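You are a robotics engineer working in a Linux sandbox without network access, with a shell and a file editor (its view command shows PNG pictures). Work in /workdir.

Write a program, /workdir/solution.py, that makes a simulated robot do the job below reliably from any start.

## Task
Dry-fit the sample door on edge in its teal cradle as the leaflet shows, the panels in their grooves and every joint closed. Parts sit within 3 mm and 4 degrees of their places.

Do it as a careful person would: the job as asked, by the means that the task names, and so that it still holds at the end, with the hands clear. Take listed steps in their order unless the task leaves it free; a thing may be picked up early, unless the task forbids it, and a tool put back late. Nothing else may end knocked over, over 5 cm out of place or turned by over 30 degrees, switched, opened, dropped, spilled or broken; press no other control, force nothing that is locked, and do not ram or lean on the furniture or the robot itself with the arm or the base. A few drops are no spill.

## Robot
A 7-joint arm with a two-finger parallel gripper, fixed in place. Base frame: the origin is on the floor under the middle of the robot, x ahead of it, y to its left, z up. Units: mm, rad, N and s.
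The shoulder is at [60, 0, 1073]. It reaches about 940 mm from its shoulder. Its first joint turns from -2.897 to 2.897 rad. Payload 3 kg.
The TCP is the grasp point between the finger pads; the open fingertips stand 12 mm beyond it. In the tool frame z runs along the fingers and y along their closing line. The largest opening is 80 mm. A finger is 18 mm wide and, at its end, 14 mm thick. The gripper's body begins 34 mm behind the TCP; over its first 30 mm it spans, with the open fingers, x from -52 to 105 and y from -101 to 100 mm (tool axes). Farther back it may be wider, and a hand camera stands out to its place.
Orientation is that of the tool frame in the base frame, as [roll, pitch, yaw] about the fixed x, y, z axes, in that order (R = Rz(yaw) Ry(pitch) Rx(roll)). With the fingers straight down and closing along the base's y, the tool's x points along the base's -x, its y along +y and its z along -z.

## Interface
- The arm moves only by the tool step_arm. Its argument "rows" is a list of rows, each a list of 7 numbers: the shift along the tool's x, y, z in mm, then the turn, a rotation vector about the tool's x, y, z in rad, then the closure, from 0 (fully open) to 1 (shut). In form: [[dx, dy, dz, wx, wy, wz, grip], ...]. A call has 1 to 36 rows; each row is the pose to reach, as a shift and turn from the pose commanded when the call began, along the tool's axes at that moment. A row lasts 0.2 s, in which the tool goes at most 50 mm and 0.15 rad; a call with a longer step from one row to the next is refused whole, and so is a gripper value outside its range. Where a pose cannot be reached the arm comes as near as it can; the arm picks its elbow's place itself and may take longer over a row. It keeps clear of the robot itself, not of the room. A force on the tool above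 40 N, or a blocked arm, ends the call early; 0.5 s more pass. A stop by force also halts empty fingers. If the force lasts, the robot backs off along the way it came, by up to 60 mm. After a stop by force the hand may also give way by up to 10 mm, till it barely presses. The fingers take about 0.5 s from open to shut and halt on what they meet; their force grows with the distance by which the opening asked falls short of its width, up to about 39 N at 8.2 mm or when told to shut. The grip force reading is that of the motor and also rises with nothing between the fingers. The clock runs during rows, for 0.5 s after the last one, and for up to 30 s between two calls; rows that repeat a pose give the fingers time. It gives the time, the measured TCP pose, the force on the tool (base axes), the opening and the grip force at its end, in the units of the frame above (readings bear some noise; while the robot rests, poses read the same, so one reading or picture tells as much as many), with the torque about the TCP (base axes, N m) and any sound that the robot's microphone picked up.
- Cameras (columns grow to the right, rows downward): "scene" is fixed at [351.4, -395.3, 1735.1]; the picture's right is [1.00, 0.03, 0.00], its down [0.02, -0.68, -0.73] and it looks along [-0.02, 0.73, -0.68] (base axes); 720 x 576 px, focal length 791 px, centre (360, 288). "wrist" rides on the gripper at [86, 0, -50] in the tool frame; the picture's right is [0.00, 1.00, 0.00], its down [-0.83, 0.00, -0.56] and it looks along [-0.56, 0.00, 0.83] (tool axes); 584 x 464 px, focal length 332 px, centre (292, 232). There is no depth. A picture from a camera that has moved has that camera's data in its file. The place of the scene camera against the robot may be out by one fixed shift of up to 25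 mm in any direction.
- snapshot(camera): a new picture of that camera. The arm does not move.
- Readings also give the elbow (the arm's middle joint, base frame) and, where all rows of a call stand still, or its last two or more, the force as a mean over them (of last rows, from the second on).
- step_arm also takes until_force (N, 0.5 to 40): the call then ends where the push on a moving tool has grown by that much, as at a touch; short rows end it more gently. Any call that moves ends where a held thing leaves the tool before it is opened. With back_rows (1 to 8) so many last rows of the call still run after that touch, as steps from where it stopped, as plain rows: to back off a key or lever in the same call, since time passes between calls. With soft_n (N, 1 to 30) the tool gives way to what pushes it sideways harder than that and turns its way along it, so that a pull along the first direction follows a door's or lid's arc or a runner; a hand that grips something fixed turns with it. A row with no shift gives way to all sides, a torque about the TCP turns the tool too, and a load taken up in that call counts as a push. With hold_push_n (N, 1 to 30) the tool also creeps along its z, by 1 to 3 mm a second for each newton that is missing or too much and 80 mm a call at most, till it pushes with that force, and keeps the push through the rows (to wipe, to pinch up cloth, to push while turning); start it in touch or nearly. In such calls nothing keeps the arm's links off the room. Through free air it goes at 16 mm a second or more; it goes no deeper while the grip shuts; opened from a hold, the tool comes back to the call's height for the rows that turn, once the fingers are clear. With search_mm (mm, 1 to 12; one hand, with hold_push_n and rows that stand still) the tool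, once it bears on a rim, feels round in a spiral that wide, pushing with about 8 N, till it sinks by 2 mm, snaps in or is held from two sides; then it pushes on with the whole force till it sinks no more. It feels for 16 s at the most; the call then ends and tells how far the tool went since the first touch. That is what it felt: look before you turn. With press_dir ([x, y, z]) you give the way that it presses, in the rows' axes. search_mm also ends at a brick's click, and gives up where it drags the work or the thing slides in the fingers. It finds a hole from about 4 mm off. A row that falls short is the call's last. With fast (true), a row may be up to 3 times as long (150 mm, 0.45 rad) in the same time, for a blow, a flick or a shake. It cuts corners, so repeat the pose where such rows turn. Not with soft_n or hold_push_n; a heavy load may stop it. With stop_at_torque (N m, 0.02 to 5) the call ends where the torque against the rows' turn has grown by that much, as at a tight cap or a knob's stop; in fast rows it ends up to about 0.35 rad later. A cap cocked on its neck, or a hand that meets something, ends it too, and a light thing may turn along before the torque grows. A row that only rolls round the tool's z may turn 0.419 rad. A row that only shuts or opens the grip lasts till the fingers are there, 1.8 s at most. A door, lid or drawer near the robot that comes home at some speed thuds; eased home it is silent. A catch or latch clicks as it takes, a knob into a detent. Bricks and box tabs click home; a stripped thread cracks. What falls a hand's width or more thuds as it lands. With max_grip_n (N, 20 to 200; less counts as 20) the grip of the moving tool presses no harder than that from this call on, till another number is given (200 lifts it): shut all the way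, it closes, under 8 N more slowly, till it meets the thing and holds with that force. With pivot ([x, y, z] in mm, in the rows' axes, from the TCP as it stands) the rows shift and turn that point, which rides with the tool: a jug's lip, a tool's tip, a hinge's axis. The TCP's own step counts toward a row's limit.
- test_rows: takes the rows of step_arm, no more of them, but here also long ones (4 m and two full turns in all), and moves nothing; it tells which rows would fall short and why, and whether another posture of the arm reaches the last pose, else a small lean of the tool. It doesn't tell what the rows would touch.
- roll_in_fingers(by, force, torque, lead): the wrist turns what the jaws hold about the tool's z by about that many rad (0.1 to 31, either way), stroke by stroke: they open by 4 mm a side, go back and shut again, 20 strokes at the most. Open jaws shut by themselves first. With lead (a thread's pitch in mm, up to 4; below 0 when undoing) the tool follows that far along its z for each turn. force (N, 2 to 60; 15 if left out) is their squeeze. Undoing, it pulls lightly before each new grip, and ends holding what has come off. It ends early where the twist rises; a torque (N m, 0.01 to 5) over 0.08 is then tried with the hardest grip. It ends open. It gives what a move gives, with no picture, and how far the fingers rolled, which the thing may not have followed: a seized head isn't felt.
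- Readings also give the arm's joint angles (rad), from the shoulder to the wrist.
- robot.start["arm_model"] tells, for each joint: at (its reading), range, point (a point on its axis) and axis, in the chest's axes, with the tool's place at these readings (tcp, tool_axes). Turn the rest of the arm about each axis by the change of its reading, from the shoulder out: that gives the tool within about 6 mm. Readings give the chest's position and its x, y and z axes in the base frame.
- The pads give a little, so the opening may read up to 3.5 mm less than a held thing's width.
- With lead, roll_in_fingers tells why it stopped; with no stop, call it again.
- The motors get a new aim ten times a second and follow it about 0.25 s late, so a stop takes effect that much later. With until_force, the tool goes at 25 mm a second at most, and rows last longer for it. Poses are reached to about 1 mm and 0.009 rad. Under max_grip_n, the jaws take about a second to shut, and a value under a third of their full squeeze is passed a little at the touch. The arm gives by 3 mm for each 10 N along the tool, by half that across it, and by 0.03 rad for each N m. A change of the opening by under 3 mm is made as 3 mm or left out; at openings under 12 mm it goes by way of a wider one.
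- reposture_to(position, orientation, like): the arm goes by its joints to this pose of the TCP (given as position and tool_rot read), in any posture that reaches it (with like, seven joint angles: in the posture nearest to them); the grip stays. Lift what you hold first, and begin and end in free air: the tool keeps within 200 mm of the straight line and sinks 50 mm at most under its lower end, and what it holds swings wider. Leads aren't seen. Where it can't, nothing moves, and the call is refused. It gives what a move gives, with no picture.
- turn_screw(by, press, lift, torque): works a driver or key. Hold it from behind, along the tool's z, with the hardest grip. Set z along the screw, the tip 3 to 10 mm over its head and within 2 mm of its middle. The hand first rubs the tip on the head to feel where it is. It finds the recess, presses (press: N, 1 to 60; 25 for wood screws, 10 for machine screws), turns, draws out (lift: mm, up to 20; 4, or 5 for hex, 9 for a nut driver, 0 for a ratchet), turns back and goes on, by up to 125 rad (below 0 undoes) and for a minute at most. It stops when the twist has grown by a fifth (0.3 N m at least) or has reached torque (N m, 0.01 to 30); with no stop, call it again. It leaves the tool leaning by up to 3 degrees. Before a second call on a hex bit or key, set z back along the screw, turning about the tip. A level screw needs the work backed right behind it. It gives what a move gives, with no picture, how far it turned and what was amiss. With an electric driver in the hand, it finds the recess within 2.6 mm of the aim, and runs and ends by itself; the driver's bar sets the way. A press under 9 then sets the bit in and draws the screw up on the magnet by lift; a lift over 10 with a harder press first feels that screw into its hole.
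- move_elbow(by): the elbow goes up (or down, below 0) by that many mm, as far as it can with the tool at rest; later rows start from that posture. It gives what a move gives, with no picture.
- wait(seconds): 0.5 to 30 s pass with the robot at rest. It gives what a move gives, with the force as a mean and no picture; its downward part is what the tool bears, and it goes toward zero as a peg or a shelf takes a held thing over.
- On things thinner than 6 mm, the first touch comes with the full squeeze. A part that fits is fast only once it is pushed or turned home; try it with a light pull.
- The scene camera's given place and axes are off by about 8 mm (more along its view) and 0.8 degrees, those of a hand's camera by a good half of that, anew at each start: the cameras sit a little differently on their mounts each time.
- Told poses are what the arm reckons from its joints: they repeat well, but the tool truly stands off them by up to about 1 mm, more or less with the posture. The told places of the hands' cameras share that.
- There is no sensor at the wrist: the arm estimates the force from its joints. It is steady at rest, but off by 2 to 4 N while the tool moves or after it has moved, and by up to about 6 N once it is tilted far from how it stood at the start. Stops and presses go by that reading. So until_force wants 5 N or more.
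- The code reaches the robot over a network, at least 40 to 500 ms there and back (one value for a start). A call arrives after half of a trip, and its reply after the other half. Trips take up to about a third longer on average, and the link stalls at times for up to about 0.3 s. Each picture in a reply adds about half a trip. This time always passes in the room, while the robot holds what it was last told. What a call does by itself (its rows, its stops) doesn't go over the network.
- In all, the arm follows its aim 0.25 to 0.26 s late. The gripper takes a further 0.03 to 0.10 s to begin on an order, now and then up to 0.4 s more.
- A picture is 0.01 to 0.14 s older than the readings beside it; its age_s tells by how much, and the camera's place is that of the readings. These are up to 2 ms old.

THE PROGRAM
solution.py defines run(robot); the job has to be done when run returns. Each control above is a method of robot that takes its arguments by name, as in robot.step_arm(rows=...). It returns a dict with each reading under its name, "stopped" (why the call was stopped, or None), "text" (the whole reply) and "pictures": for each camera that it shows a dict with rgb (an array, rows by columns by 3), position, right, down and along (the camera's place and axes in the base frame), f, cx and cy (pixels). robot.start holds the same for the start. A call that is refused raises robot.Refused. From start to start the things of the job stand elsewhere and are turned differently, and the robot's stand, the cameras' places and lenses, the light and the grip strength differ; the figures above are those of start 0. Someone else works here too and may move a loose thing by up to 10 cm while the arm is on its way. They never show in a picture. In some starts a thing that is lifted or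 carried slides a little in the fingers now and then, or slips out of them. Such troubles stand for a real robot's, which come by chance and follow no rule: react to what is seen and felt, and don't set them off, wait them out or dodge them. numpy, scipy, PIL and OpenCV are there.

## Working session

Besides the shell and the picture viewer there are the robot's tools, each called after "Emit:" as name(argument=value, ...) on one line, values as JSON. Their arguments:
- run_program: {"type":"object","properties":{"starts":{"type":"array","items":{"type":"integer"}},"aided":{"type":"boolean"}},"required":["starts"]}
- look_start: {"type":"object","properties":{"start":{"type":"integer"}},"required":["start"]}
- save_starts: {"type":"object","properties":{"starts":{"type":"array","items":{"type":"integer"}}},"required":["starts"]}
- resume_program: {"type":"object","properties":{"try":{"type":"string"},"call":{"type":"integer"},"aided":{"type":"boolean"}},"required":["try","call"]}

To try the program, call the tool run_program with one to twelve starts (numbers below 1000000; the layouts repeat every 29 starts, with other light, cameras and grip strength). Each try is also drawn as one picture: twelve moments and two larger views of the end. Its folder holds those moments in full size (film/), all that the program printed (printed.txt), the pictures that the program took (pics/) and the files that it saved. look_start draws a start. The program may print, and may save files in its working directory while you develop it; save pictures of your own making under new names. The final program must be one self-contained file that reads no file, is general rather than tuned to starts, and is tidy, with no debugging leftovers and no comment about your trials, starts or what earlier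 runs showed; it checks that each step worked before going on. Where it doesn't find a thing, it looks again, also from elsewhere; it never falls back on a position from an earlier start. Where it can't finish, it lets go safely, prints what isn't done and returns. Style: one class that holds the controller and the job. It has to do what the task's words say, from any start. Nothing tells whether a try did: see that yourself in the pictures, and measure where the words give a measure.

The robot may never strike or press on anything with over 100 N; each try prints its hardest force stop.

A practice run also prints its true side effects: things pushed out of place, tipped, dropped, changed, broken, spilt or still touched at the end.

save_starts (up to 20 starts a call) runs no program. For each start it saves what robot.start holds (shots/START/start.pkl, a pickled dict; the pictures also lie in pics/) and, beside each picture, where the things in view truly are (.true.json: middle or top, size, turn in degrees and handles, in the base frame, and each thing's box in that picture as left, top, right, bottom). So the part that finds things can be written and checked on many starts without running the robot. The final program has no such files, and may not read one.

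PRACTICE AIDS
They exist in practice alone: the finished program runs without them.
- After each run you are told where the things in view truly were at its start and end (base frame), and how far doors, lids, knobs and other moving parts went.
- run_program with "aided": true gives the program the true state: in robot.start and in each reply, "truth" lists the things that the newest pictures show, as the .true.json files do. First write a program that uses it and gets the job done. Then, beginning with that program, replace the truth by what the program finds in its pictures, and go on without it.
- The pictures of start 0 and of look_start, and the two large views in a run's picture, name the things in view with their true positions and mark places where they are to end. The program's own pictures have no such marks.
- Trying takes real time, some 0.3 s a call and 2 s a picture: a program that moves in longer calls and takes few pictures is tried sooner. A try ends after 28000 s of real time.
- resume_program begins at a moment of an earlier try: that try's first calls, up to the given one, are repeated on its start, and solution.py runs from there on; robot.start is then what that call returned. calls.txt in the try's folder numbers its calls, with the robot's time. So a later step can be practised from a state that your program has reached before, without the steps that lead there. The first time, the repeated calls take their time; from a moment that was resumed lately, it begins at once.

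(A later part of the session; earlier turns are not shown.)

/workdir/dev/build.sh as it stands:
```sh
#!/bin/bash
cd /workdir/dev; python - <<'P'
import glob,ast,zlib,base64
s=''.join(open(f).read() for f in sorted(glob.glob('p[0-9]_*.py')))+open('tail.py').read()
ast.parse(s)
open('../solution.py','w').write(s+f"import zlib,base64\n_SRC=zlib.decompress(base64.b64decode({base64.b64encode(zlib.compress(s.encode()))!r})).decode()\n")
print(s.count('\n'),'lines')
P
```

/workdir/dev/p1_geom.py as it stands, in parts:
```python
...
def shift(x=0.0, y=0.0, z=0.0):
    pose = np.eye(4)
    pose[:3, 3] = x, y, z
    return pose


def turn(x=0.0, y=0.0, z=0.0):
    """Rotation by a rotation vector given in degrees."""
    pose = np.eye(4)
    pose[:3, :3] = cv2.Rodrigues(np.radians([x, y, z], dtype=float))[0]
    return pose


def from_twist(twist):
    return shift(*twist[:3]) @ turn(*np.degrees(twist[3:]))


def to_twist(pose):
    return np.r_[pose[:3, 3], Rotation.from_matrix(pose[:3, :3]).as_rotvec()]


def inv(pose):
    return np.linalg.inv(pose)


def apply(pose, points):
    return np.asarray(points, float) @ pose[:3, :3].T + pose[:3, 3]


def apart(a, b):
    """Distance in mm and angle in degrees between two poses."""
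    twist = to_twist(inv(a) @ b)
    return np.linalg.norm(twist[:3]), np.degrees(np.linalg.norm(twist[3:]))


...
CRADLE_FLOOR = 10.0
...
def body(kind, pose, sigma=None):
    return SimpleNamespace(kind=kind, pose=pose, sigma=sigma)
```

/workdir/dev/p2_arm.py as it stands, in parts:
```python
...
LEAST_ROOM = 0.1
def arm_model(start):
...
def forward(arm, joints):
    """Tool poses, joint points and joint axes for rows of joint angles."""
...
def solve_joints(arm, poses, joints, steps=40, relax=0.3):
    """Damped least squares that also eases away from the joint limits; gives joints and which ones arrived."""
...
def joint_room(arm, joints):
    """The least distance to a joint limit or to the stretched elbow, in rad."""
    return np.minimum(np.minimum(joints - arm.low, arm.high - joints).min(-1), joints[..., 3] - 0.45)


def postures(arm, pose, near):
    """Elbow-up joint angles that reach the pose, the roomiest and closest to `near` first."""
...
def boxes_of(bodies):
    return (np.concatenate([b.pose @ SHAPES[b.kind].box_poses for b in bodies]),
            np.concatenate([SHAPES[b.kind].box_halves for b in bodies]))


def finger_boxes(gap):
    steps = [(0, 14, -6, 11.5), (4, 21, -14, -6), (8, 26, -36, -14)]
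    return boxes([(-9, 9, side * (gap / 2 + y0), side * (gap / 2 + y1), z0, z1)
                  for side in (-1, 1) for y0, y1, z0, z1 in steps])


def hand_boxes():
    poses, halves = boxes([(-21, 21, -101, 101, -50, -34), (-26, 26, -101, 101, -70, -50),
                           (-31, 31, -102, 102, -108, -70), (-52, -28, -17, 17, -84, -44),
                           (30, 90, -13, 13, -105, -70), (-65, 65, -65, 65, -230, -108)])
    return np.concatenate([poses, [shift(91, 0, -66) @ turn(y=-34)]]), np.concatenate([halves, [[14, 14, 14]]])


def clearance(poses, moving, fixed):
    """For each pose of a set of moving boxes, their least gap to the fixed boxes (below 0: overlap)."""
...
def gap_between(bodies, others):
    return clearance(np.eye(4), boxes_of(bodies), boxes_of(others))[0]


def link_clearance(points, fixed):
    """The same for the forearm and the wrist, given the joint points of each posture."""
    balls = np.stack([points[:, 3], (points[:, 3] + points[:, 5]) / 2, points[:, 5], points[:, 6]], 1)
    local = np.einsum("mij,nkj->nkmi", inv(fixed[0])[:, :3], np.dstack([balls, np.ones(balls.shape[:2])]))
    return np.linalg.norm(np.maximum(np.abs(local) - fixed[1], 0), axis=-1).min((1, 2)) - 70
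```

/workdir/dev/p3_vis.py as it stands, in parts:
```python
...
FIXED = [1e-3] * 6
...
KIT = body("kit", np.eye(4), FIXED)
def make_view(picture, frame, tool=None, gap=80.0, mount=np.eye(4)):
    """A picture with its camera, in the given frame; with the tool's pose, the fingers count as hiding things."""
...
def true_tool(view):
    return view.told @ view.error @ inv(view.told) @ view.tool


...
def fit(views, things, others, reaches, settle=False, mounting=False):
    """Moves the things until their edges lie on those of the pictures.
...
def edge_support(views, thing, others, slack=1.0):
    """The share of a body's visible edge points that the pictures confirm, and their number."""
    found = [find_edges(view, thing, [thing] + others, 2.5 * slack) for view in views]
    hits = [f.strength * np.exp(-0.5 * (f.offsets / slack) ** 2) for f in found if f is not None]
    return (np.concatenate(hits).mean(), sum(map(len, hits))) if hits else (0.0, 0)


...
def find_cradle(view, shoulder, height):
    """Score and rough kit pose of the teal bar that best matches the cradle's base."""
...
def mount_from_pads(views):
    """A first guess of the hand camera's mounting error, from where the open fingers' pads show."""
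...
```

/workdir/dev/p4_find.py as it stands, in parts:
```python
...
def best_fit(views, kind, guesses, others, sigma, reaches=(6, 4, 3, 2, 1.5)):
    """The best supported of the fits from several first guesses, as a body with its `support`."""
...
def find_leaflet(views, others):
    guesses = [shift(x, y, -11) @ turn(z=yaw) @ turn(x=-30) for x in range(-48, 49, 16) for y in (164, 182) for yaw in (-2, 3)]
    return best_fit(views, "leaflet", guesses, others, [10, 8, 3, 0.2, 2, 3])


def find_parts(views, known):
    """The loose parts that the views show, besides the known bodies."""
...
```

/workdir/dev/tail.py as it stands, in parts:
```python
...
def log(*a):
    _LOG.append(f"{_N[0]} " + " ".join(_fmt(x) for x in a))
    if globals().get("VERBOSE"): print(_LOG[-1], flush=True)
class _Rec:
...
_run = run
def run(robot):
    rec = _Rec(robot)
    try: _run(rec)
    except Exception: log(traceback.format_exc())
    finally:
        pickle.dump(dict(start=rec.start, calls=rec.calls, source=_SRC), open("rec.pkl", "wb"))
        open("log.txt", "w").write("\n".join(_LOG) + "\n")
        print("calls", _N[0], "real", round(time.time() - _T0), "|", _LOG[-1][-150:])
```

View /workdir/v/m.png

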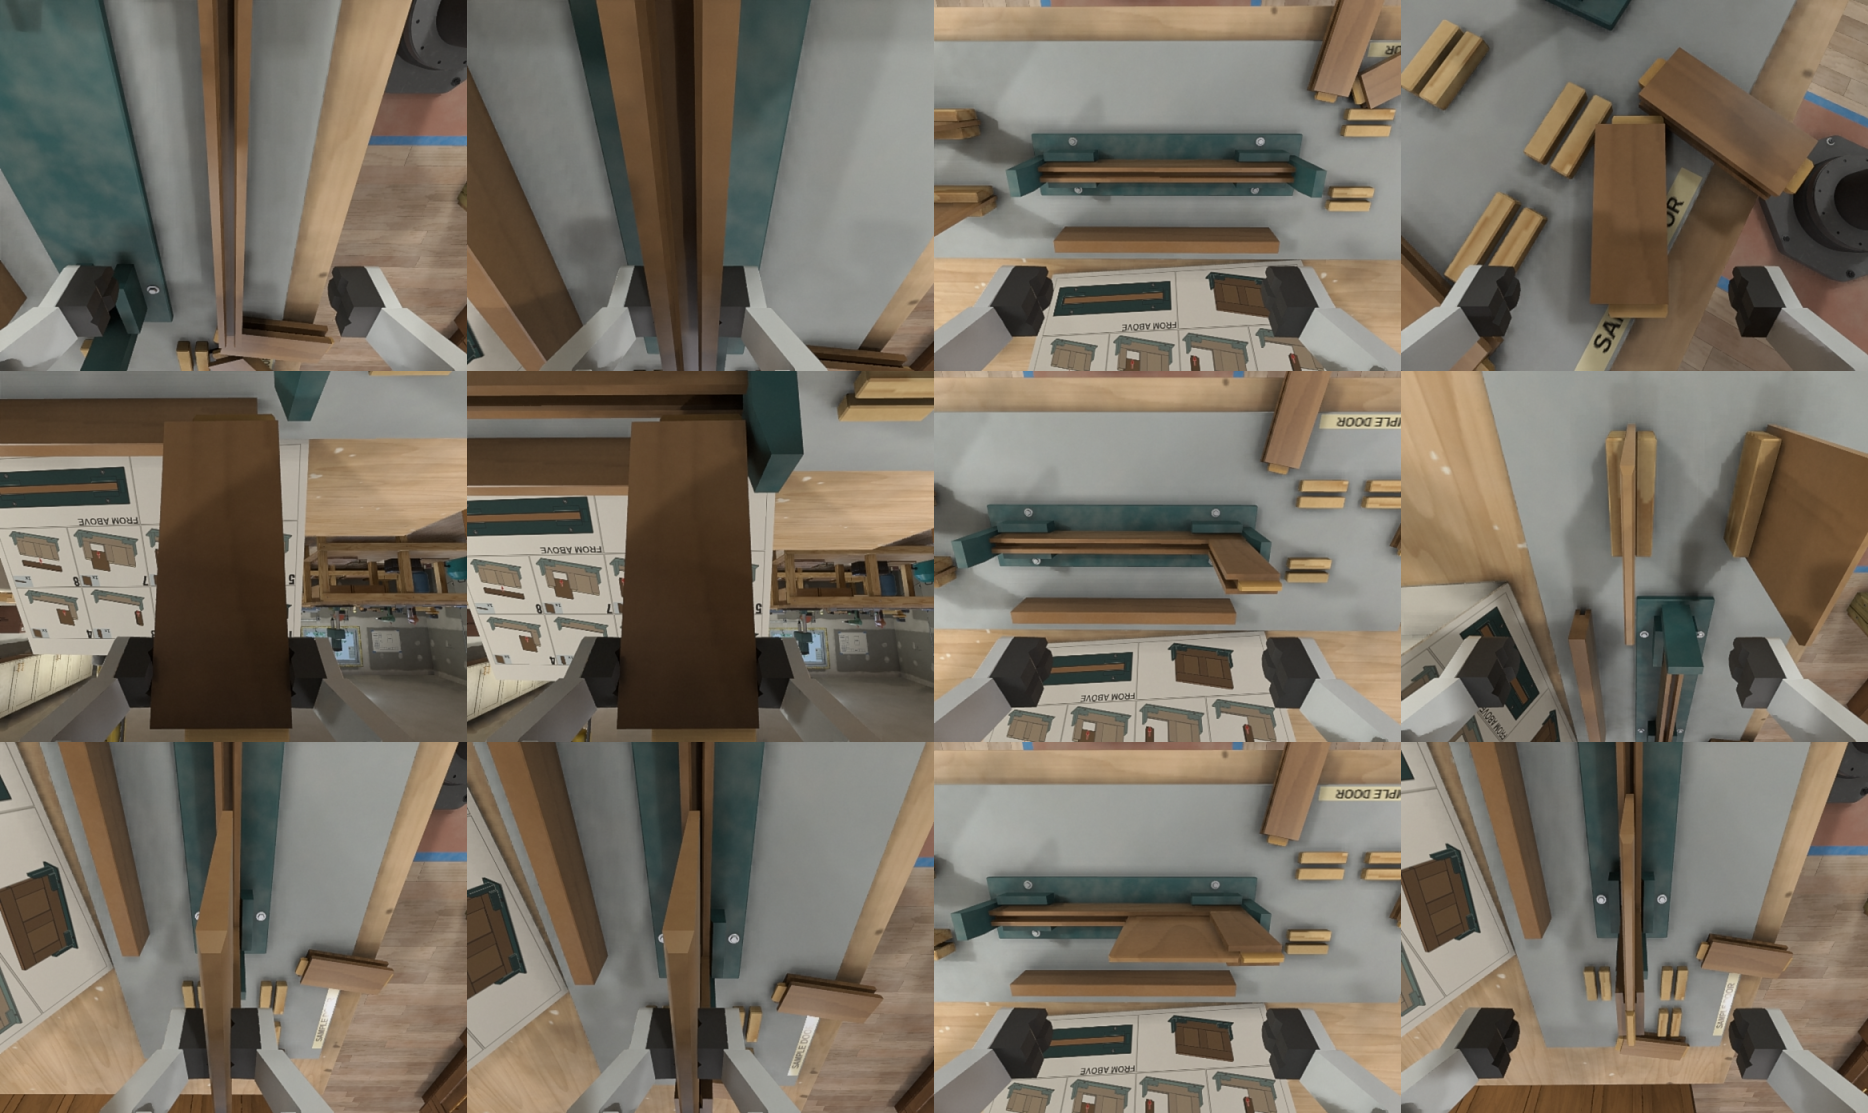

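```bash
cd /workdir/dev; cp p6_job.py old_p6.txt
cat > p5_grasp.py <<'EOF'

# ---------------------------------------------------------------- grasps

HAND = hand_boxes()
TOP = {"bottom stile": 22.5, "top stile": 22.5, "end rail": 55.0, "mid rail": 55.0, "panel": 64.5}
HALF_TURNS = [np.eye(4), turn(x=180), turn(y=180), turn(z=180)]


def option(cost, pose, settled, width, opening, flip=None):
    """A way to hold a part: the tool's pose in the part's frame as it comes, and once the pads have squared the part."""
    return SimpleNamespace(cost=cost, pose=pose, settled=settled, width=width, opening=opening, flip=flip)


def top_grasps(part):
    """Grasps from above across the thickness of a part that stands on edge."""
    width = 6.0 if part.kind == "panel" else 19.0
    choices = ((0, -30, 30), (9, 6), (0, -4, 4, -8, 8)) if "stile" in part.kind else ((0,), (14,), (0,))
    options = []
    for x, depth, roll, heading, tilt in product(*choices, (0, 180), (0, -12, 12, -24, 24)):
        poses = (shift(x, 0, TOP[part.kind] - depth) @ turn(z=heading) @ turn(x=r) @ turn(y=tilt) @ turn(x=180)
                 for r in (roll, 0))
        options.append(option(abs(x) / 15 + abs(roll) / 4 + abs(tilt) / 8 + (depth < 8), *poses, width, width + 22))
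    return options


def flat_grasps(part, places, leans, rolls):
    """Grasps across the width of a lying rail; `lean` is the fingers' angle to its length, 90 being square."""
    options = []
    for flip in (flip for flip in HALF_TURNS if (part.pose @ flip)[2, 1] < 0):
        for (i, place), (j, lean), roll, lift in product(enumerate(places), enumerate(leans), rolls, (4, 6.5, 9)):
            poses = [flip @ shift(0, -lift, place) @ turn(z=r) @ turn(x=lean) @ turn(z=-90) @ turn(x=180) for r in (roll, 0)]
            options += [option(0.5 * i + 0.5 * j + abs(roll) / 4 + k + (lift - 4) / 3, *poses, 45.0, opening, flip)
                        for k, opening in enumerate((72, 60, 53)) if opening > 50 + abs(roll) / 3]
    return options


def hand_is_clear(poses, opening, obstacles, margin=1.0):
    """For each tool pose, whether fingers and hand keep clear of the obstacles."""
    poses = np.reshape(poses, (-1, 4, 4))
    near = np.linalg.norm(obstacles[0][:, :3, 3] - poses[:, :3, 3].mean(0), axis=1) - np.linalg.norm(obstacles[1], axis=1)
    near = near < 250 + np.linalg.norm(np.ptp(poses[:, :3, 3], axis=0))
    obstacles = obstacles[0][near], obstacles[1][near]
    if not near.any():
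        return np.ones(len(poses), bool)
    return (clearance(poses, finger_boxes(opening), obstacles) > margin) & (clearance(poses, HAND, obstacles) > margin + 3)
EOF
cat > p6_job.py <<'EOF'

# ---------------------------------------------------------------- the job

TABLE = body("table", np.eye(4))
STILE_TOP = CRADLE_FLOOR + 45
MIDDLE = STILE_TOP + 55
HOVER = 70.0
SURVEY = [([0, -30, 0], 430, -90, 0), ([-300, -30, 0], 420, -90, 5), ([-300, -60, 0], 400, 150, 30),
          ([-60, -60, 0], 400, 150, 30), ([230, -50, 30], 420, 180, 15)]
FRONT = ([0, 0, 115], 300, -90, -25)
LEAFLET = [SimpleNamespace(name=name, kind=kind, pose=pose) for name, kind, pose in (
    ("bottom stile", "bottom stile", shift(z=STILE_TOP - 22.5)),
    ("left end rail", "end rail", shift(-137.5, 0, MIDDLE)),
    ("left panel", "panel", shift(-68.9, 0, MIDDLE - 0.5)),
    ("mid rail", "mid rail", shift(-0.3, 0, MIDDLE)),
    ("right end rail", "end rail", shift(137.5, 0, MIDDLE) @ turn(z=180)),
    ("right panel", "panel", shift(68.6, 0, MIDDLE - 0.5)),
    ("top stile", "top stile", shift(z=MIDDLE + 77.5)))]


def camera_pose(target, distance, heading, tilt):
    """The tool's pose from which the hand camera looks at the target."""
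    return (shift(*target) @ turn(z=heading) @ turn(y=-tilt) @ turn(x=180)
            @ shift(0.561 * distance - 86, 0, 50 - 0.828 * distance))


def same_poses(kind, pose):
    """The poses in which an upright part looks the same as in this one."""
    return [pose] if kind == "end rail" else [pose, pose @ turn(z=180)]


def upright(part):
    return part.pose[2, 2] > 0.9


def in_door(part):
    return upright(part) and abs(part.pose[1, 3]) < 8 and abs(part.pose[0, 3]) < 150


def in_place(part, step):
    offsets = [apart(part.pose, pose) for pose in same_poses(step.kind, step.pose)]
    return part.kind == step.kind and any(distance < 2.2 and angle < 2.5 for distance, angle in offsets)


def lift_to_clear(kind, pose, others):
    """How far a part has to be above this pose to be free of everything."""
    lifts = np.arange(0, 200, 2.0)
    gaps = clearance([shift(z=z) @ pose for z in lifts], boxes_of([body(kind, np.eye(4))]), boxes_of(others))
    return lifts[gaps < 3].max(initial=0) + 3


class Mishap(Exception):
    """Something did not go as planned; the scene has to be looked over before going on."""


class DoorFitter:
    """Moves the arm, keeps track of the parts and works through the leaflet."""

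    def __init__(self, robot):
        self.robot = robot
        self.arm = arm_model(robot.start)
        self.reading = robot.start
        self.frame = np.eye(4)      # the kit frame in the base frame
        self.aim = self.tool        # the tool pose last commanded, in the base frame
        self.mount = np.eye(4)      # the hand camera's mounting error
        self.bias = np.eye(4)       # where the tool truly is, seen from its told pose
        self.closure = 0.0
        self.fixtures = [KIT, TABLE]
        self.parts = []
        self.held = None
        self.hold = None
        self.in_hand = None

    # ------------------------------------------------------------ state

    @property
    def tool(self):
        """The tool's pose as the arm tells it."""
        pose = shift(*self.reading["position"])
        pose[:3, :3] = Rotation.from_euler("xyz", self.reading["tool_rot"]).as_matrix()
        return inv(self.frame) @ pose

    @property
    def joints(self):
        return np.array(self.reading["joint angles"])

    @property
    def gap(self):
        return self.reading["finger_gap"]

    def around(self, part=None):
        """All known bodies but this one."""
        return [b for b in self.fixtures + self.parts if b is not part]

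    def steps_left(self):
        return [step for step in LEAFLET if not any(in_place(part, step) for part in self.parts)]

    def take_note(self, reply):
        self.reading = reply
        if self.held:
            self.held.pose = self.tool @ self.bias @ self.in_hand
            if self.gap < self.hold.width - 4:
                kind, self.held = self.held.kind, None
                raise Mishap(f"the {kind} slipped out of the fingers")

    # ------------------------------------------------------------ moving

    def glide(self, goal, pace=25.0, touch=None):
        """Moves the tool straight to the goal, `pace` mm a row; tells whether something stopped it."""
        while True:
            start = self.aim
            twist = to_twist(inv(start) @ self.frame @ goal)
            count = int(max(np.linalg.norm(twist[:3]) / pace, np.linalg.norm(twist[3:]) / 0.08)) + 1
            shares = np.arange(1, min(count, 36) + 1) / count
            rows = [[*(twist * share).tolist(), self.closure] for share in shares]
            self.reading = self.robot.step_arm(rows=rows, **({"until_force": touch} if touch else {}))
            stopped, reached = bool(self.reading["stopped"]), self.frame @ self.tool
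            gone = (inv(start) @ reached)[:3, 3] @ twist[:3] / max(twist[:3] @ twist[:3], 1.0)
            self.aim = start @ from_twist(twist * (np.clip(gone, 0, 1) if stopped else shares[-1]))
            if apart(self.aim, reached)[0] > (2 if stopped else 6):
                self.aim, stopped = reached, True
            self.take_note(self.reading)
            if stopped or count <= 36:
                return stopped

    def move(self, goal, pace=25.0, touch=None):
        """Glides through what should be free air."""
        if self.glide(goal, pace, touch):
            raise Mishap(f"the arm was stopped: {self.reading['stopped']}")

    def rise(self, height, pace=10.0):
        self.move(shift(z=height) @ inv(self.frame) @ self.aim, pace)

    def set_fingers(self, opening):
        closure = float(np.clip(1 - opening / 80, 0, 1))
        if closure != self.closure:
            self.closure = closure
            self.take_note(self.robot.step_arm(rows=[[0, 0, 0, 0, 0, 0, closure]] * 2))

    def follow(self, poses, joints):
        """Joint angles for poses close to the posture `joints`, or None if one is out of reach."""
        solved, arrived = solve_joints(self.arm, self.frame @ np.array(poses), np.tile(joints, (len(poses), 1)), 20, 0.1)
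        return solved if arrived.all() and joint_room(self.arm, solved).min() > LEAST_ROOM else None

    def path_is_clear(self, path, margin=12.0):
        tools, points, _ = forward(self.arm, path)
        tools, obstacles = inv(self.frame) @ tools, boxes_of(self.around(self.held))
        if self.held and clearance(tools @ self.in_hand, boxes_of([body(self.held.kind, np.eye(4))]), obstacles).min() < 2 * margin:
            return False
        return (hand_is_clear(tools, self.gap, obstacles, margin).all()
                and link_clearance(apply(inv(self.frame), points), obstacles).min() > margin)

    def swing(self, joints, splits=3):
        """Goes to a posture by the joints, in parts if the whole is refused."""
        pose = forward(self.arm, joints[None])[0][0]
        try:
            self.reading = self.robot.reposture_to(
                position=pose[:3, 3].tolist(), like=joints.tolist(),
                orientation=Rotation.from_matrix(pose[:3, :3]).as_euler("xyz").tolist())
        except self.robot.Refused as refusal:
            if not splits:
                raise Mishap(f"the arm can't get there: {refusal}") from refusal
            self.swing((self.joints + joints) / 2, splits - 1)
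            self.swing(joints, splits - 1)
        astray = self.reading["stopped"] or apart(pose, self.frame @ self.tool)[0] > 3
        self.aim = self.frame @ self.tool if astray else pose
        self.take_note(self.reading)
        if astray:
            raise Mishap(f"the arm was stopped: {self.reading['stopped']}")

    def travel(self, goal, joints):
        """Goes to a pose with the given posture: up, across as low as is clear, and down."""
        for up, down in sorted(product((0, 40, 90, 150, 230, 320), repeat=2), key=lambda pair: np.hypot(*pair)):
            start = self.follow([shift(z=up) @ self.tool], self.joints) if up else self.joints[None]
            end = self.follow([shift(z=down) @ goal], joints)
            if start is not None and end is not None and self.path_is_clear(np.linspace(start[0], end[0], 40)):
                break
        else:
            raise Mishap("no clear way was found")
        if up:
            self.rise(up, 25)
        self.bias = np.eye(4)
        self.swing(end[0])
        if down:
            self.move(goal)

    def posture_above(self, pose, rise, obstacles, near):
        """Joint angles `rise` above a tool pose, if the arm can come straight down from there to the pose."""
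        for joints in postures(self.arm, self.frame @ pose, near)[:2]:
            path = self.follow([shift(z=z) @ pose for z in (0, rise / 2, rise)], joints)
            if path is not None and link_clearance(apply(inv(self.frame), forward(self.arm, path)[1]), obstacles).min() > 3:
                return path[-1]
        return None

    # ------------------------------------------------------------ looking

    def look(self):
        """A picture from the hand, lined up with the kit and with the bottom stile once that is fitted."""
        view = make_view(self.robot.snapshot(camera="wrist")["pictures"]["wrist"], self.frame, self.tool, self.gap, self.mount)
        fit([view], [body("kit", np.eye(4), FIXED)], self.fixtures[2:] + self.parts, [5, 3, 2, 1.5], settle=True)
        self.bias = inv(view.tool) @ true_tool(view)
        return view

    def go_to_look(self, target, distance, heading, tilt):
        obstacles = boxes_of(self.around(self.held))
        for turned, tilted in product((0, 25, -25, 50, -50), (0, 12, -12)):
            pose = camera_pose(target, distance, heading + turned, tilt + tilted)
            joints = self.posture_above(pose, 0, obstacles, self.joints)
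            if joints is not None and hand_is_clear(pose, 80, obstacles, 15)[0]:
                self.travel(pose, joints)
                return True
        return False

    def find_kit(self):
        """Sets the kit frame and the hand camera's mounting from the first round of pictures."""
        shoulder = self.arm.points[0]
        scene = make_view(self.robot.start["pictures"]["scene"], np.eye(4))
        score, rough = find_cradle(scene, shoulder, shoulder[2] - 341)
        kit = body("kit", rough, [20, 20, 15, 1, 1, 3])
        fit([scene], [kit], [], [12, 9, 7, 5, 3, 2, 1.5])
        scene.camera = inv(kit.pose) @ scene.camera
        self.fixtures.append(find_leaflet([scene], [KIT]))
        self.frame = rough
        shots = []
        for spot in SURVEY:
            if self.go_to_look(*spot):
                shots.append((self.robot.snapshot(camera="wrist")["pictures"]["wrist"], self.frame @ self.tool))
        mount = mount_from_pads([make_view(picture, np.eye(4), tool) for picture, tool in shots])
        views = [make_view(picture, np.eye(4), tool, 80, mount) for picture, tool in shots]
        kit = body("kit", find_cradle(views[0], shoulder, shoulder[2] - 341)[1], [20, 20, 10, 0.01, 0.01, 3])
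        fit(views[:1], [kit], [], [10, 7, 5, 3])
        fit(views, [kit], [], [12, 9, 6])
        fit(views, [kit], [], [6, 5, 4, 3, 2, 1.5, 1.5], settle=True, mounting=True)
        self.frame, self.mount = kit.pose, views[0].mount
        for view in views:
            view.told, view.tool, view.camera = (inv(self.frame) @ p for p in (view.told, view.tool, view.camera))
        self.parts = find_parts(views, [KIT])
        log("kit", score, edge_support(views, KIT, self.parts), to_twist(self.mount), self.parts)

    def survey(self):
        """Looks the whole board over and finds the parts anew."""
        self.inspect()
        views = [self.look() for spot in SURVEY if self.go_to_look(*spot)]
        fitted = [part for part in self.parts if in_door(part)]
        self.parts = fitted + find_parts(views, [KIT] + fitted)
        log("survey", self.parts)

    def refit(self, part, views, sigma, reaches=(8, 5, 3, 2, 1.5)):
        """Fits a part anew from where it is believed to be; tells whether the pictures confirm it."""
        others = [b for b in self.around(part) if b is not TABLE]
        found = best_fit(views, part.kind, [part.pose], others, sigma, reaches)
        log("refit", part.kind, found.support, to_twist(inv(part.pose) @ found.pose), found.pose[:3, 3])
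        if found.support > 0.4:
            part.pose = found.pose
        return found.support > 0.4

    def check_hold(self):
        """Measures how the part sits in the fingers."""
        view = self.look()
        self.held.pose = true_tool(view) @ inv(self.hold.settled)
        sigma = [0.7, 3, 3, 4, 0.7, 0.7] if self.hold.width > 40 else [0.5, 0.7, 0.5, 0.5, 1, 0.5]
        self.refit(self.held, [view], sigma, (4, 3, 2, 1.5))
        self.in_hand = inv(true_tool(view)) @ self.held.pose

    def inspect(self):
        """Measures the door's parts from the front and forgets those that are not where they were left."""
        self.set_fingers(80)
        self.go_to_look(*FRONT)
        view = self.look()
        lost = [part for part in self.parts if in_door(part) and not self.refit(part, [view], [3, 0.5, 2, 0.5, 1, 0.5], (4, 3, 2, 1.5))]
        self.parts = [part for part in self.parts if not any(part is other for other in lost)]
        return not lost

    # ------------------------------------------------------------ picking and placing

    def plan(self, part, grasps, targets, rise=60.0):
        """The cheapest grasp that works where the part is and at one of `targets(grasp)`, or None."""
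        obstacles = boxes_of(self.around(part))
        reachable = {}

        def posture(pose, opening, height):
            way = [shift(z=z) @ pose for z in (0, 12, 35, height)]
            if not (hand_is_clear(pose, opening, obstacles)[0] and hand_is_clear(way[1:], opening, obstacles).all()):
                return None, None
            key = (*np.round(pose[:3, :3].ravel() * 20), *np.round(pose[:3, 3] / 15))
            if key not in reachable:
                reachable[key] = self.posture_above(pose, height, obstacles, self.joints)
            return reachable[key], key

        for grasp in sorted(grasps, key=lambda g: g.cost):
            above = posture(part.pose @ grasp.pose, grasp.opening, HOVER)[0]
            for target in targets(grasp) if above is not None else []:
                if posture(target @ grasp.settled, grasp.width + 14, rise)[0] is not None:
                    return SimpleNamespace(part=part, grasp=grasp, above=above, target=target)
        return None

    def pick(self, plan):
        part, grasp = plan.part, plan.grasp
        log("pick", part.kind, grasp.cost, grasp.opening, part.pose[:3, 3], to_twist(grasp.pose))
        self.travel(shift(z=HOVER) @ part.pose @ grasp.pose, plan.above)
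        sigma = [3, 1.5, 3, 2, 3, 2] if grasp.width > 40 else [3, 2, 0.5, 1, 0.5, 2]
        if not self.refit(part, [self.look()], sigma, (6, 4, 3, 2, 1.5)):
            raise Mishap(f"the {part.kind} is no longer where it was")
        self.set_fingers(grasp.opening)
        goal = part.pose @ grasp.pose @ inv(self.bias)
        self.move(shift(z=35) @ goal)
        self.move(goal, 4, 10)
        self.set_fingers(0)
        log("gap", self.gap, self.reading["grip_force"], self.reading["force"])
        if not -3.5 < self.gap - grasp.width < 2:
            raise Mishap(f"the fingers missed the {part.kind}")
        self.held, self.hold, self.in_hand = part, grasp, inv(grasp.settled)

    def tool_for(self, pose):
        """The told tool pose that brings the held part to this pose."""
        return pose @ inv(self.in_hand) @ inv(self.bias)

    def carry(self, pose):
        """Lifts the held part out and brings it over a pose; gives the height from which it enters there."""
        others = self.around(self.held)
        self.rise(lift_to_clear(self.held.kind, self.held.pose, others) + 30, 8)
        entry = lift_to_clear(self.held.kind, pose, others)
        goal = shift(z=entry + 35) @ pose @ inv(self.in_hand)
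        joints = self.posture_above(pose @ inv(self.in_hand), entry + 35, boxes_of(others), self.joints)
        if joints is None:
            raise Mishap("the place is out of reach")
        self.travel(goal, joints)
        self.check_hold()
        return entry

    def lower(self, pose):
        """Lowers the held part towards a pose till it bears on something; gives the height that is left."""
        drop = self.held.pose[2, 3] - pose[2, 3]
        self.glide(self.tool_for(shift(z=-7) @ pose), 2 if drop < 30 else 3.5, 10)
        log("lower", self.held.pose[:3, 3] - pose[:3, 3], self.reading["force"], bool(self.reading["stopped"]))
        return self.held.pose[2, 3] - pose[2, 3]

    def seat(self, pose, entry):
        """Puts the held part down into its slot from `entry` mm above, trying a little aside if it catches."""
        for aside in ((0, 0), (0, 1.2), (0, -1.2), (2, 0), (-2, 0), (0, 2.4), (0, -2.4)):
            self.move(self.tool_for(shift(z=entry + 3) @ pose), 8)
            self.check_hold()
            self.move(self.tool_for(shift(*aside, entry) @ pose), 4)
            if self.lower(shift(*aside) @ pose) < 4:
                return
            self.rise(entry + pose[2, 3] - self.held.pose[2, 3], 5)
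        raise Mishap(f"the {self.held.kind} would not go in")

    def slide(self, pose):
        """Slides the held part along the groove that it stands in, trying a little aside if it catches."""
        start = self.held.pose[0, 3] - pose[0, 3]
        lift = self.held.pose[2, 3] - pose[2, 3] + 1.5
        for aside in (0, 1.2, -1.2, 2.2, -2.2):
            self.move(self.tool_for(shift(start, aside, lift) @ pose), 3)
            self.glide(self.tool_for(shift(0, aside, lift) @ pose), 2.5, 8)
            short = self.held.pose[0, 3] - pose[0, 3]
            log("slide", self.held.pose[:3, 3] - pose[:3, 3], self.reading["force"], bool(self.reading["stopped"]))
            if abs(short) < 3:
                self.move(self.tool_for(shift(z=lift - 1.5) @ pose), 2)
                return
            start = short + 4 * np.sign(short)
        raise Mishap(f"the {self.held.kind} would not slide home")

    def release(self):
        part, self.held = self.held, None
        self.set_fingers(self.hold.width + 14)
        self.rise(45)
        if part.pose[2, 2] < -0.9 and "stile" not in part.kind:
            part.pose = part.pose @ turn(x=180)

    # ------------------------------------------------------------ lying rails

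    def plan_stand_up(self, step, rail):
        """Plans to stand a lying rail in the groove: at its place if the fingers have room there, else beside it."""
        grasps = flat_grasps(rail, (40, 30, 48, 20), (45, 50, 55, 60), (0,))
        for grasp in grasps:
            grasp.cost += 3 * (step.kind == "end rail" and grasp.flip[0, 0] * step.pose[0, 0] < 0)
        x = step.pose[0, 3] + (55 if step.kind == "mid rail" else 0)
        return self.plan(rail, grasps, lambda grasp: [shift(x, 0, MIDDLE) @ inv(grasp.flip)], 75)

    def free_spots(self, step, rail):
        """Poses on the board in front of the cradle from which the rail can be stood up easily."""
        pose, spots = rail.pose, []
        face_up = turn(x=90 * np.sign(pose[2, 1]))
        for x, yaw in product((0, 90, -90, 180, 45, -45, 135, -150), (0, 180, 35, 215, -35, 145)):
            rail.pose = shift(x, -118, 9.5) @ turn(z=yaw) @ face_up
            if len(spots) < 4 and gap_between([rail], [p for p in self.parts if p is not rail]) > 30:
                plan = self.plan_stand_up(step, rail)
                if plan and plan.grasp.cost < 3:
                    spots.append(rail.pose)
        rail.pose = pose
        return sorted(spots, key=lambda spot: apart(spot, pose)[1])

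    def plan_lay(self, step, rail):
        """Plans to move a lying rail to a free spot."""
        spots = self.free_spots(step, rail)
        grasps = flat_grasps(rail, (0, 15, -15, 30, -30, 40, -40, 48, -48), (90, 75, 105, 60, 120, 50), (0, -6, 6, -12, 12))
        return self.plan(rail, grasps, lambda grasp: spots) if spots else None

    def covered(self, part):
        others = [p for p in self.parts if p is not part and p.pose[2, 3] > part.pose[2, 3] + 3]
        return bool(others) and gap_between([body(part.kind, shift(z=12) @ part.pose)], others) < -3

    def raise_rail(self, step, rails):
        """Stands one of these rails up, or else makes that possible by moving it or a neighbour."""
        free = [rail for rail in rails if not self.covered(rail)]
        plans = [plan for plan in (self.plan_stand_up(step, rail) for rail in free) if plan]
        if plans:
            plan = min(plans, key=lambda plan: plan.grasp.cost)
            self.pick(plan)
            self.seat(plan.target, self.carry(plan.target))
            self.release()
            return
        neighbours = [p for p in self.parts if "rail" in p.kind and not upright(p) and not self.covered(p)
                      and all(p is not rail for rail in rails) and gap_between([p], rails) < 60]
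        for rail in free + neighbours:
            plan = self.plan_lay(next(s for s in self.steps_left() if s.kind == rail.kind), rail)
            if plan:
                self.pick(plan)
                self.move(self.tool_for(shift(z=self.carry(plan.target) + 5) @ plan.target), 8)
                self.lower(plan.target)
                self.release()
                return
        raise Mishap(f"no {step.kind} can be gripped")

    # ------------------------------------------------------------ the steps

    def put_in(self, step, part):
        """Brings an upright part to its place: along the groove where it can, else from above."""
        others = self.around(part)
        targets = sorted(same_poses(step.kind, step.pose), key=lambda pose: apart(pose, part.pose)[1])
        sliding = in_door(part) and apart(part.pose, targets[0])[1] < 10 and abs(part.pose[2, 3] - step.pose[2, 3]) < 3
        plan = self.plan(part, top_grasps(part), lambda grasp: targets[:1] if sliding else targets)
        if plan is None:
            raise Mishap(f"the {part.kind} can't be gripped")
        self.pick(plan)
        if not sliding:
            aside = next((x for x in (0, 15, -15) if lift_to_clear(part.kind, shift(x) @ plan.target, others) < 100), 0)
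            self.seat(shift(aside) @ plan.target, self.carry(shift(aside) @ plan.target))
        if sliding or aside:
            self.slide(plan.target)
        self.release()

    def advance(self, step):
        """Makes one move towards having this step done."""
        parts = [p for p in self.parts if p.kind == step.kind and not any(in_place(p, s) for s in LEAFLET)]
        standing = [part for part in parts if upright(part)]
        if standing:
            self.put_in(step, min(standing, key=lambda part: apart(part.pose, step.pose)[0]))
        elif parts and "rail" in step.kind:
            self.raise_rail(step, parts)
        else:
            raise Mishap(f"no {step.kind} is to be seen")
        if not self.inspect():
            raise Mishap("a part of the door is not where it was put")

    def work(self):
        self.find_kit()
        mishaps = 0
        for _ in range(20):
            if not self.steps_left():
                break
            step = self.steps_left()[0]
            log("STEP", step.name)
            try:
                self.advance(step)
            except Mishap as mishap:
                log("MISHAP", mishap)
                mishaps += 1
                if self.held or mishaps > 2:
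                    raise
                self.set_fingers(min(self.gap + 14, 80))
                self.rise(60)
                self.survey()
        log("END", [s.name for s in self.steps_left()])


def run(robot):
    DoorFitter(robot).work()
EOF
python - <<'P'
s=open('tail.py').read()
s=s.replace("""def run(robot):
    rec = _Rec(robot)""","""_ch = DoorFitter.check_hold
def _check_hold(self):
    if DEV_SCENE: self.robot.snapshot(camera="scene")
    return _ch(self)
DoorFitter.check_hold = _check_hold
DEV_SCENE = True
def run(robot):
    rec = _Rec(robot)""")
open('tail.py','w').write(s)
P
./build.sh
```

```text
1179 lines
```

Emit:
run_program(starts=[0], aided=true)

```text
start 0: the program ran to its end; ended at 408 s after 257 calls; force stops 0; side effects: door panel a is still touched; picture: runs/012_start0/film.png
truly, at the start (base frame, mm): door stile middle [329.0, 456.0, 754.0], turned -45.0 degrees; door stile middle [481.0, 608.0, 754.0], turned -45.0 degrees; end rail middle [82.0, 802.0, 741.0], turned -57.0 degrees; mid rail middle [143.0, 577.0, 741.0], turned -55.0 degrees; end rail middle [104.0, 654.0, 741.0], turned 74.0 degrees; door panel middle [580.0, 269.0, 796.0], turned -45.0 degrees; door panel middle [658.0, 346.0, 796.0], turned -45.0 degrees; door cradle middle [403.0, 530.0, 777.0], turned -45.0 degrees; sample door kit board middle [403.0, 530.0, 743.0], turned -45.0 degrees
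truly, at the end (base frame, mm): door stile middle [403.0, 530.0, 764.0], turned -45.0 degrees; door stile middle [481.0, 608.0, 754.0], turned -45.0 degrees; end rail middle [500.0, 433.0, 842.0], turned 135.0 degrees; mid rail middle [402.0, 531.0, 842.0], turned 134.0 degrees; end rail middle [305.0, 628.0, 842.0], turned -45.0 degrees; door panel middle [458.0, 473.0, 970.0], turned -45.0 degrees; door panel middle [353.0, 580.0, 841.0], turned -45.0 degrees; door cradle middle [403.0, 530.0, 777.0], turned -45.0 degrees; sample door kit board middle [403.0, 530.0, 743.0], turned -45.0 degrees; sample door leaflet middle [583.0, 741.0, 853.0], turned -41.0 degrees
calls 257 real 439 | ^^^^^
  File "solution.py", line 1004, in seat
    raise Mishap(f"the {self.held.kind} would not go in")
<run_path>.Mishap: the panel would not go in
```

```bash
cd /workdir/dev; cut -c1-170 ../runs/012_start0/log.txt | head -120
```

```text
10 kit 0.76 [0.79 5088] [4.3 3.1 0.72 0.48 -0.16 -0.07] [pan[310 -60 65]0.64 pan[311 51 64]0.64 top[0 111 22]0.84 bot[-0 -105 23]0.75 end[-299 -124 10]0.72 mid[-217 -151 
10 STEP bottom stile
10 pick bottom stile 0 41 [-0.1 -105 22.7] [0 0 13.5 180 0 0]
12 refit bottom stile 0.87 [-0.29 0.11 0.34 0.09 0.08 0.12] [-0.39 -104.9 23]
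16 gap 19 39.3 [-0.2 -2.6 0.8]
22 refit bottom stile 0.85 [-0 -0.3 0.23 0.03 -0.28 0.06] [0.08 0.55 152.8]
25 refit bottom stile 0.87 [-0 -0.27 0.28 0.04 -0.44 0.14] [-0.01 0.2 120.2]
27 lower [0.01 0.78 0.89] [-2 -0.3 -0.4] True
32 refit bottom stile 0.86 [0.22 -0.22 -0.95 0.19 0.03 -0.06] [0.23 0.55 32.4]
32 STEP left end rail
32 pick end rail 0.83 72 [-299.1 -124.3 9.7] [0 6.5 -40 35.2 -35.2 84.9]
34 refit end rail 0.81 [-0.22 1.1 0.05 -0.34 -0.22 -0.64] [-298.9 -124.5 10.8]
38 gap 45 39.2 [-2.2 -0.4 -1.5]
44 refit end rail 0.82 [0.19 -0.62 0.75 -0.42 0.01 -0.35] [-137.4 0.75 193.5]
47 refit end rail 0.8 [0.05 -0.6 0.89 -0.57 0.05 -0.11] [-137.3 -0.58 161.8]
49 lower [-0.31 0.52 0.41] [-1.4 -1 1.5] True
55 refit bottom stile 0.84 [-0.06 -0.11 0.08 0.18 0.05 -0.01] [0.18 0.44 32.5]
55 refit end rail 0.66 [-0.43 -0.01 -0.43 -0.05 -0.01 0.04] [-138.2 0.51 110]
55 STEP left panel
55 pick panel 0 28 [310.7 50.6 63.9] [0 0 50.5 180 0 0]
57 refit panel 0.84 [-0.76 -0.66 0.54 -0.11 0.1 -0.1] [310 49.9 64.5]
61 gap 6 38.9 [-0.1 -0.9 0.7]
66 refit panel 0.67 [0.81 -0.74 -0.08 -0.18 0.12 0.16] [-52.7 0.16 159.4]
69 refit panel 0.72 [0.33 -0.36 0.43 -0.19 0.01 0.15] [-54.4 -0.53 127.9]
71 lower [0.35 0.77 1.4] [0 -1 0] True
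73 slide [0.01 -0.03 2.5] [3 -0.5 -1] False
79 refit panel 0.59 [-0.66 -0.01 0.28 0.01 -0.36 0.05] [-69.5 0.03 111.1]
79 refit bottom stile 0.73 [-0.17 -0.16 0.13 0.31 0.08 0.01] [0.01 0.29 32.7]
79 refit end rail 0.62 [-0.12 -0.04 -0.27 -0.03 0 0.06] [-138.4 0.46 109.7]
79 STEP mid rail
79 pick mid rail 0 72 [-217 -151.1 9.9] [0 -4 -40 -35.2 -35.2 -84.9]
81 refit mid rail 0.79 [0.4 -0.47 0.26 0.01 2 -0.35] [-216.6 -150.9 10.4]
85 gap 45 39.2 [-0.5 -1.4 0.7]
87 REFUSED reposture_to it found no way there; nothing moved
89 REFUSED reposture_to it found no way there; nothing moved
91 REFUSED reposture_to it found no way there; nothing moved
96 refit mid rail 0.57 [-0 0.32 0.85 -1.3 0.38 0.06] [54.6 0.78 160.1]
99 refit mid rail 0.55 [-0.32 0.41 0.98 -1.3 0.32 0.02] [54.5 -0.11 127.8]
101 lower [0.16 1.4 0.4] [-0.6 -1.1 1.8] True
106 refit panel 0.56 [0.05 0 -0.14 -0 -0.09 0.04] [-69.4 0.04 111]
106 refit bottom stile 0.74 [0.16 -0.23 -0.26 -0.05 0.02 -0.02] [0.16 0.06 32.4]
106 refit end rail 0.52 [-0.18 0 0.3 -0.02 0.09 0.03] [-138.5 0.47 110]
106 refit mid rail 0.73 [-0.34 0.11 -1 -0.02 -0.12 -0.06] [55.2 1.2 109.3]
106 STEP mid rail
106 pick mid rail 0 41 [55.2 1.2 109.3] [0 0 41 180 0 0]
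108 refit mid rail 0.57 [0.87 1.7 0.41 -0.04 -0.2 -0.01] [54.3 -0.5 109.8]
112 gap 19 39.3 [0.7 -1 0]
114 slide [-0.17 -0.18 1.6] [0.7 -1.6 -4.6] False
120 refit panel 0.47 [0.27 0.02 -0.07 -0.03 -0.12 0] [-69.2 0.06 110.9]
120 refit bottom stile 0.76 [0.04 -0.14 0.29 0.15 -0.01 0.03] [0.21 -0.08 32.7]
120 refit end rail 0.61 [0.16 -0.04 -0.21 -0.01 -0.06 0.1] [-138.4 0.42 109.8]
120 refit mid rail 0.69 [-0.44 0.12 0 0.19 -0.09 -0.02] [-0.16 -0.09 110]
120 STEP right end rail
120 pick end rail 2.7 72 [-419.5 -35.1 9.8] [0 -9 -48 -35.2 -35.2 -84.9]
122 refit end rail 0.8 [0.23 -0.43 0 -0.13 0.07 -1.2] [-419.2 -35.1 10.2]
126 gap 44.4 39 [-1.9 -1.2 0]
130 refit end rail 0.78 [-0.57 -0.18 0.26 -0.17 -0.05 -0.34] [137.8 0.23 193.6]
133 refit end rail 0.8 [-0.23 0.02 0.22 -0.01 -0.09 -0.33] [137.4 0.32 162]
135 lower [0.21 -0.03 0.72] [-2.7 -1.1 1.5] True
140 refit panel 0.48 [0.61 0.03 -0.68 -0.02 -0.67 0.04] [-68.5 0.09 110.2]
140 refit bottom stile 0.76 [0.02 -0.13 0.28 0.02 -0.03 0.03] [0.23 -0.21 33]
140 refit end rail 0.68 [-0.03 -0.02 -0.03 -0 0.06 0.02] [-138.4 0.41 109.8]
140 refit mid rail 0.7 [-0.1 0.07 0.14 0.09 -0.06 0.01] [-0.06 -0.17 110.2]
140 refit end rail 0.62 [0.12 -0.05 -0.93 0.04 -0.01 0.01] [137.6 0.02 109.8]
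140 STEP right panel
140 pick panel 0 28 [310.2 -60.1 64.7] [0 0 50.5 180 0 0]
142 refit panel 0.75 [-0.22 -0.02 0.07 -0.3 0.1 -0.22] [310 -60.1 64.7]
146 gap 6 39 [0.2 0.1 0]
152 refit panel 0.69 [0.18 -0.47 0.35 -0.18 0.05 0.22] [69.1 0.22 280.4]
155 refit panel 0.68 [0.04 -0.2 0.3 -0.15 0.05 0.12] [68.5 -0.08 248.2]
158 lower [-0.33 0.93 2] [1.9 -1.1 -1.2] True
163 refit panel 0.49 [-2.1 0.04 -1.3 -0.07 1.8 -0.11] [66.2 0.96 110.2]
163 refit panel 0.5 [-0.15 0.02 -0.26 0.01 0.08 -0.02] [-68.7 0.1 110]
163 refit bottom stile 0.68 [0.04 0.01 0.21 0.13 -0.01 0.02] [0.27 -0.2 33.2]
163 refit end rail 0.59 [0.11 -0.04 0.1 0.01 -0.07 0.07] [-138.3 0.37 109.9]
163 refit mid rail 0.71 [0.58 0.08 -0.15 0.01 0.04 -0.01] [-0.64 -0.25 110]
163 refit end rail 0.61 [0.2 0.03 -0.07 0.03 -0.12 -0.06] [137.4 -0.01 109.7]
163 STEP right panel
163 pick panel 0 28 [66.2 0.96 110.2] [0 0 50.5 180 0 0]
165 refit panel 0.52 [-0.21 -0.12 -0.2 0.01 -0.3 0.07] [66 0.83 110]
169 gap 6 38.7 [-0.4 -1.7 -1.1]
171 slide [-0.61 0.27 2] [1.6 -0.1 -2.4] False
177 refit panel 0.49 [-1.4 0.07 1.1 -0.09 -0.34 0.04] [66.7 0.49 112.1]
177 refit panel 0.54 [-0.91 0.02 -0.16 -0.05 0.14 -0.02] [-69.6 0.12 109.8]
177 refit bottom stile 0.7 [-0.04 -0.11 -0.09 0.07 0 -0.02] [0.24 -0.31 33.1]
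177 refit end rail 0.63 [-0.13 0 -0.09 -0.05 0.06 0.02] [-138.4 0.37 109.8]
177 refit mid rail 0.73 [0.41 0.06 0.05 0.01 0.04 0.02] [-1 -0.31 110.1]
177 refit end rail 0.6 [-0.59 0.03 0.12 0.04 -0.18 -0.05] [138 -0.05 109.8]
177 STEP right panel
177 pick panel 0 28 [66.7 0.49 112.1] [0 0 50.5 180 0 0]
179 refit panel 0.75 [1.5 -0.46 0.1 0.14 -0.05 -0] [68.2 0.03 112.2]
183 gap 6 39.1 [0.7 -2.1 -0.7]
185 slide [0.04 0.04 4.4] [-0.1 -1.9 -1.4] False
191 refit panel 0.5 [-2.2 0.04 -0.15 -0.06 0.45 -0.03] [66.5 0.29 112.3]
191 refit panel 0.56 [-0.14 0.01 -0.02 -0.02 0.2 -0.01] [-69.7 0.12 109.8]
191 refit bottom stile 0.69 [0.06 -0.09 -0 -0.01 -0.06 -0.02] [0.3 -0.4 33.1]
191 refit end rail 0.58 [0.06 -0.02 0.03 0 -0.02 0.04] [-138.4 0.35 109.8]
191 refit mid rail 0.76 [0.02 0.07 0.09 0.02 0.01 -0.01] [-1.1 -0.38 110.1]
191 refit end rail 0.57 [-0.12 0.04 0.07 0.04 0.05 -0.1] [138.1 -0.09 109.9]
191 STEP right panel
191 pick panel 0 28 [66.5 0.29 112.3] [0 0 50.5 180 0 0]
193 refit panel 0.73 [-1.2 -0.62 0.22 0.22 -0.04 0.12] [65.3 -0.32 112.5]
197 gap 6 39.2 [-0.9 0.2 -1.2]
199 slide [-2.4 -0.11 4.8] [-3.1 0.8 -1.4] False
205 refit panel 0.52 [-0.27 -0.03 -1.1 0 -0.22 0.01] [66 -0.29 112.8]
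205 refit panel 0.57 [0.09 0 -0.19 -0.01 0.1 0] [-69.6 0.12 109.6]
205 refit bottom stile 0.69 [0.01 -0.04 -0.04 0.12 0.04 0.04] [0.31 -0.45 33]
205 refit end rail 0.62 [0.04 -0.04 -0.14 0.02 -0.07 0.04] [-138.3 0.31 109.7]
205 refit mid rail 0.76 [0 0.1 -0.15 -0.01 0.01 0.01] [-1.1 -0.48 110]
205 refit end rail 0.62 [-0.09 0.02 -0.21 0.04 -0.05 -0.04] [138.2 -0.11 109.7]
205 STEP right panel
205 pick panel 0 28 [66 -0.29 112.8] [0 0 50.5 180 0 0]
207 refit panel 0.68 [-1.5 0.37 0.17 0.27 0.01 0.22] [64.5 0.08 113]
211 gap 6 39.3 [1.1 -2.7 -2.3]
215 refit panel 0.48 [0 -0.9 -0.12 -0.26 0.13 0.18] [68.8 0.18 278.2]
218 refit panel 0.48 [-0.04 -0.89 -0.13 -0.18 0.21 0.14] [68.6 -0.06 246.1]
220 lower [-0.85 0.13 133.1] [-0.3 -1.5 -1.4] True
224 refit panel 0.49 [-0.02 -0.45 -0.06 -0.09 -0.71 0] [69 -0.02 245.2]
226 lower [0.11 0.35 133] [2 -0.7 0.1] True
230 refit panel 0.49 [-0.07 -0.61 -0 -0.06 -0.65 -0.05] [68.4 -0.31 245.5]
```

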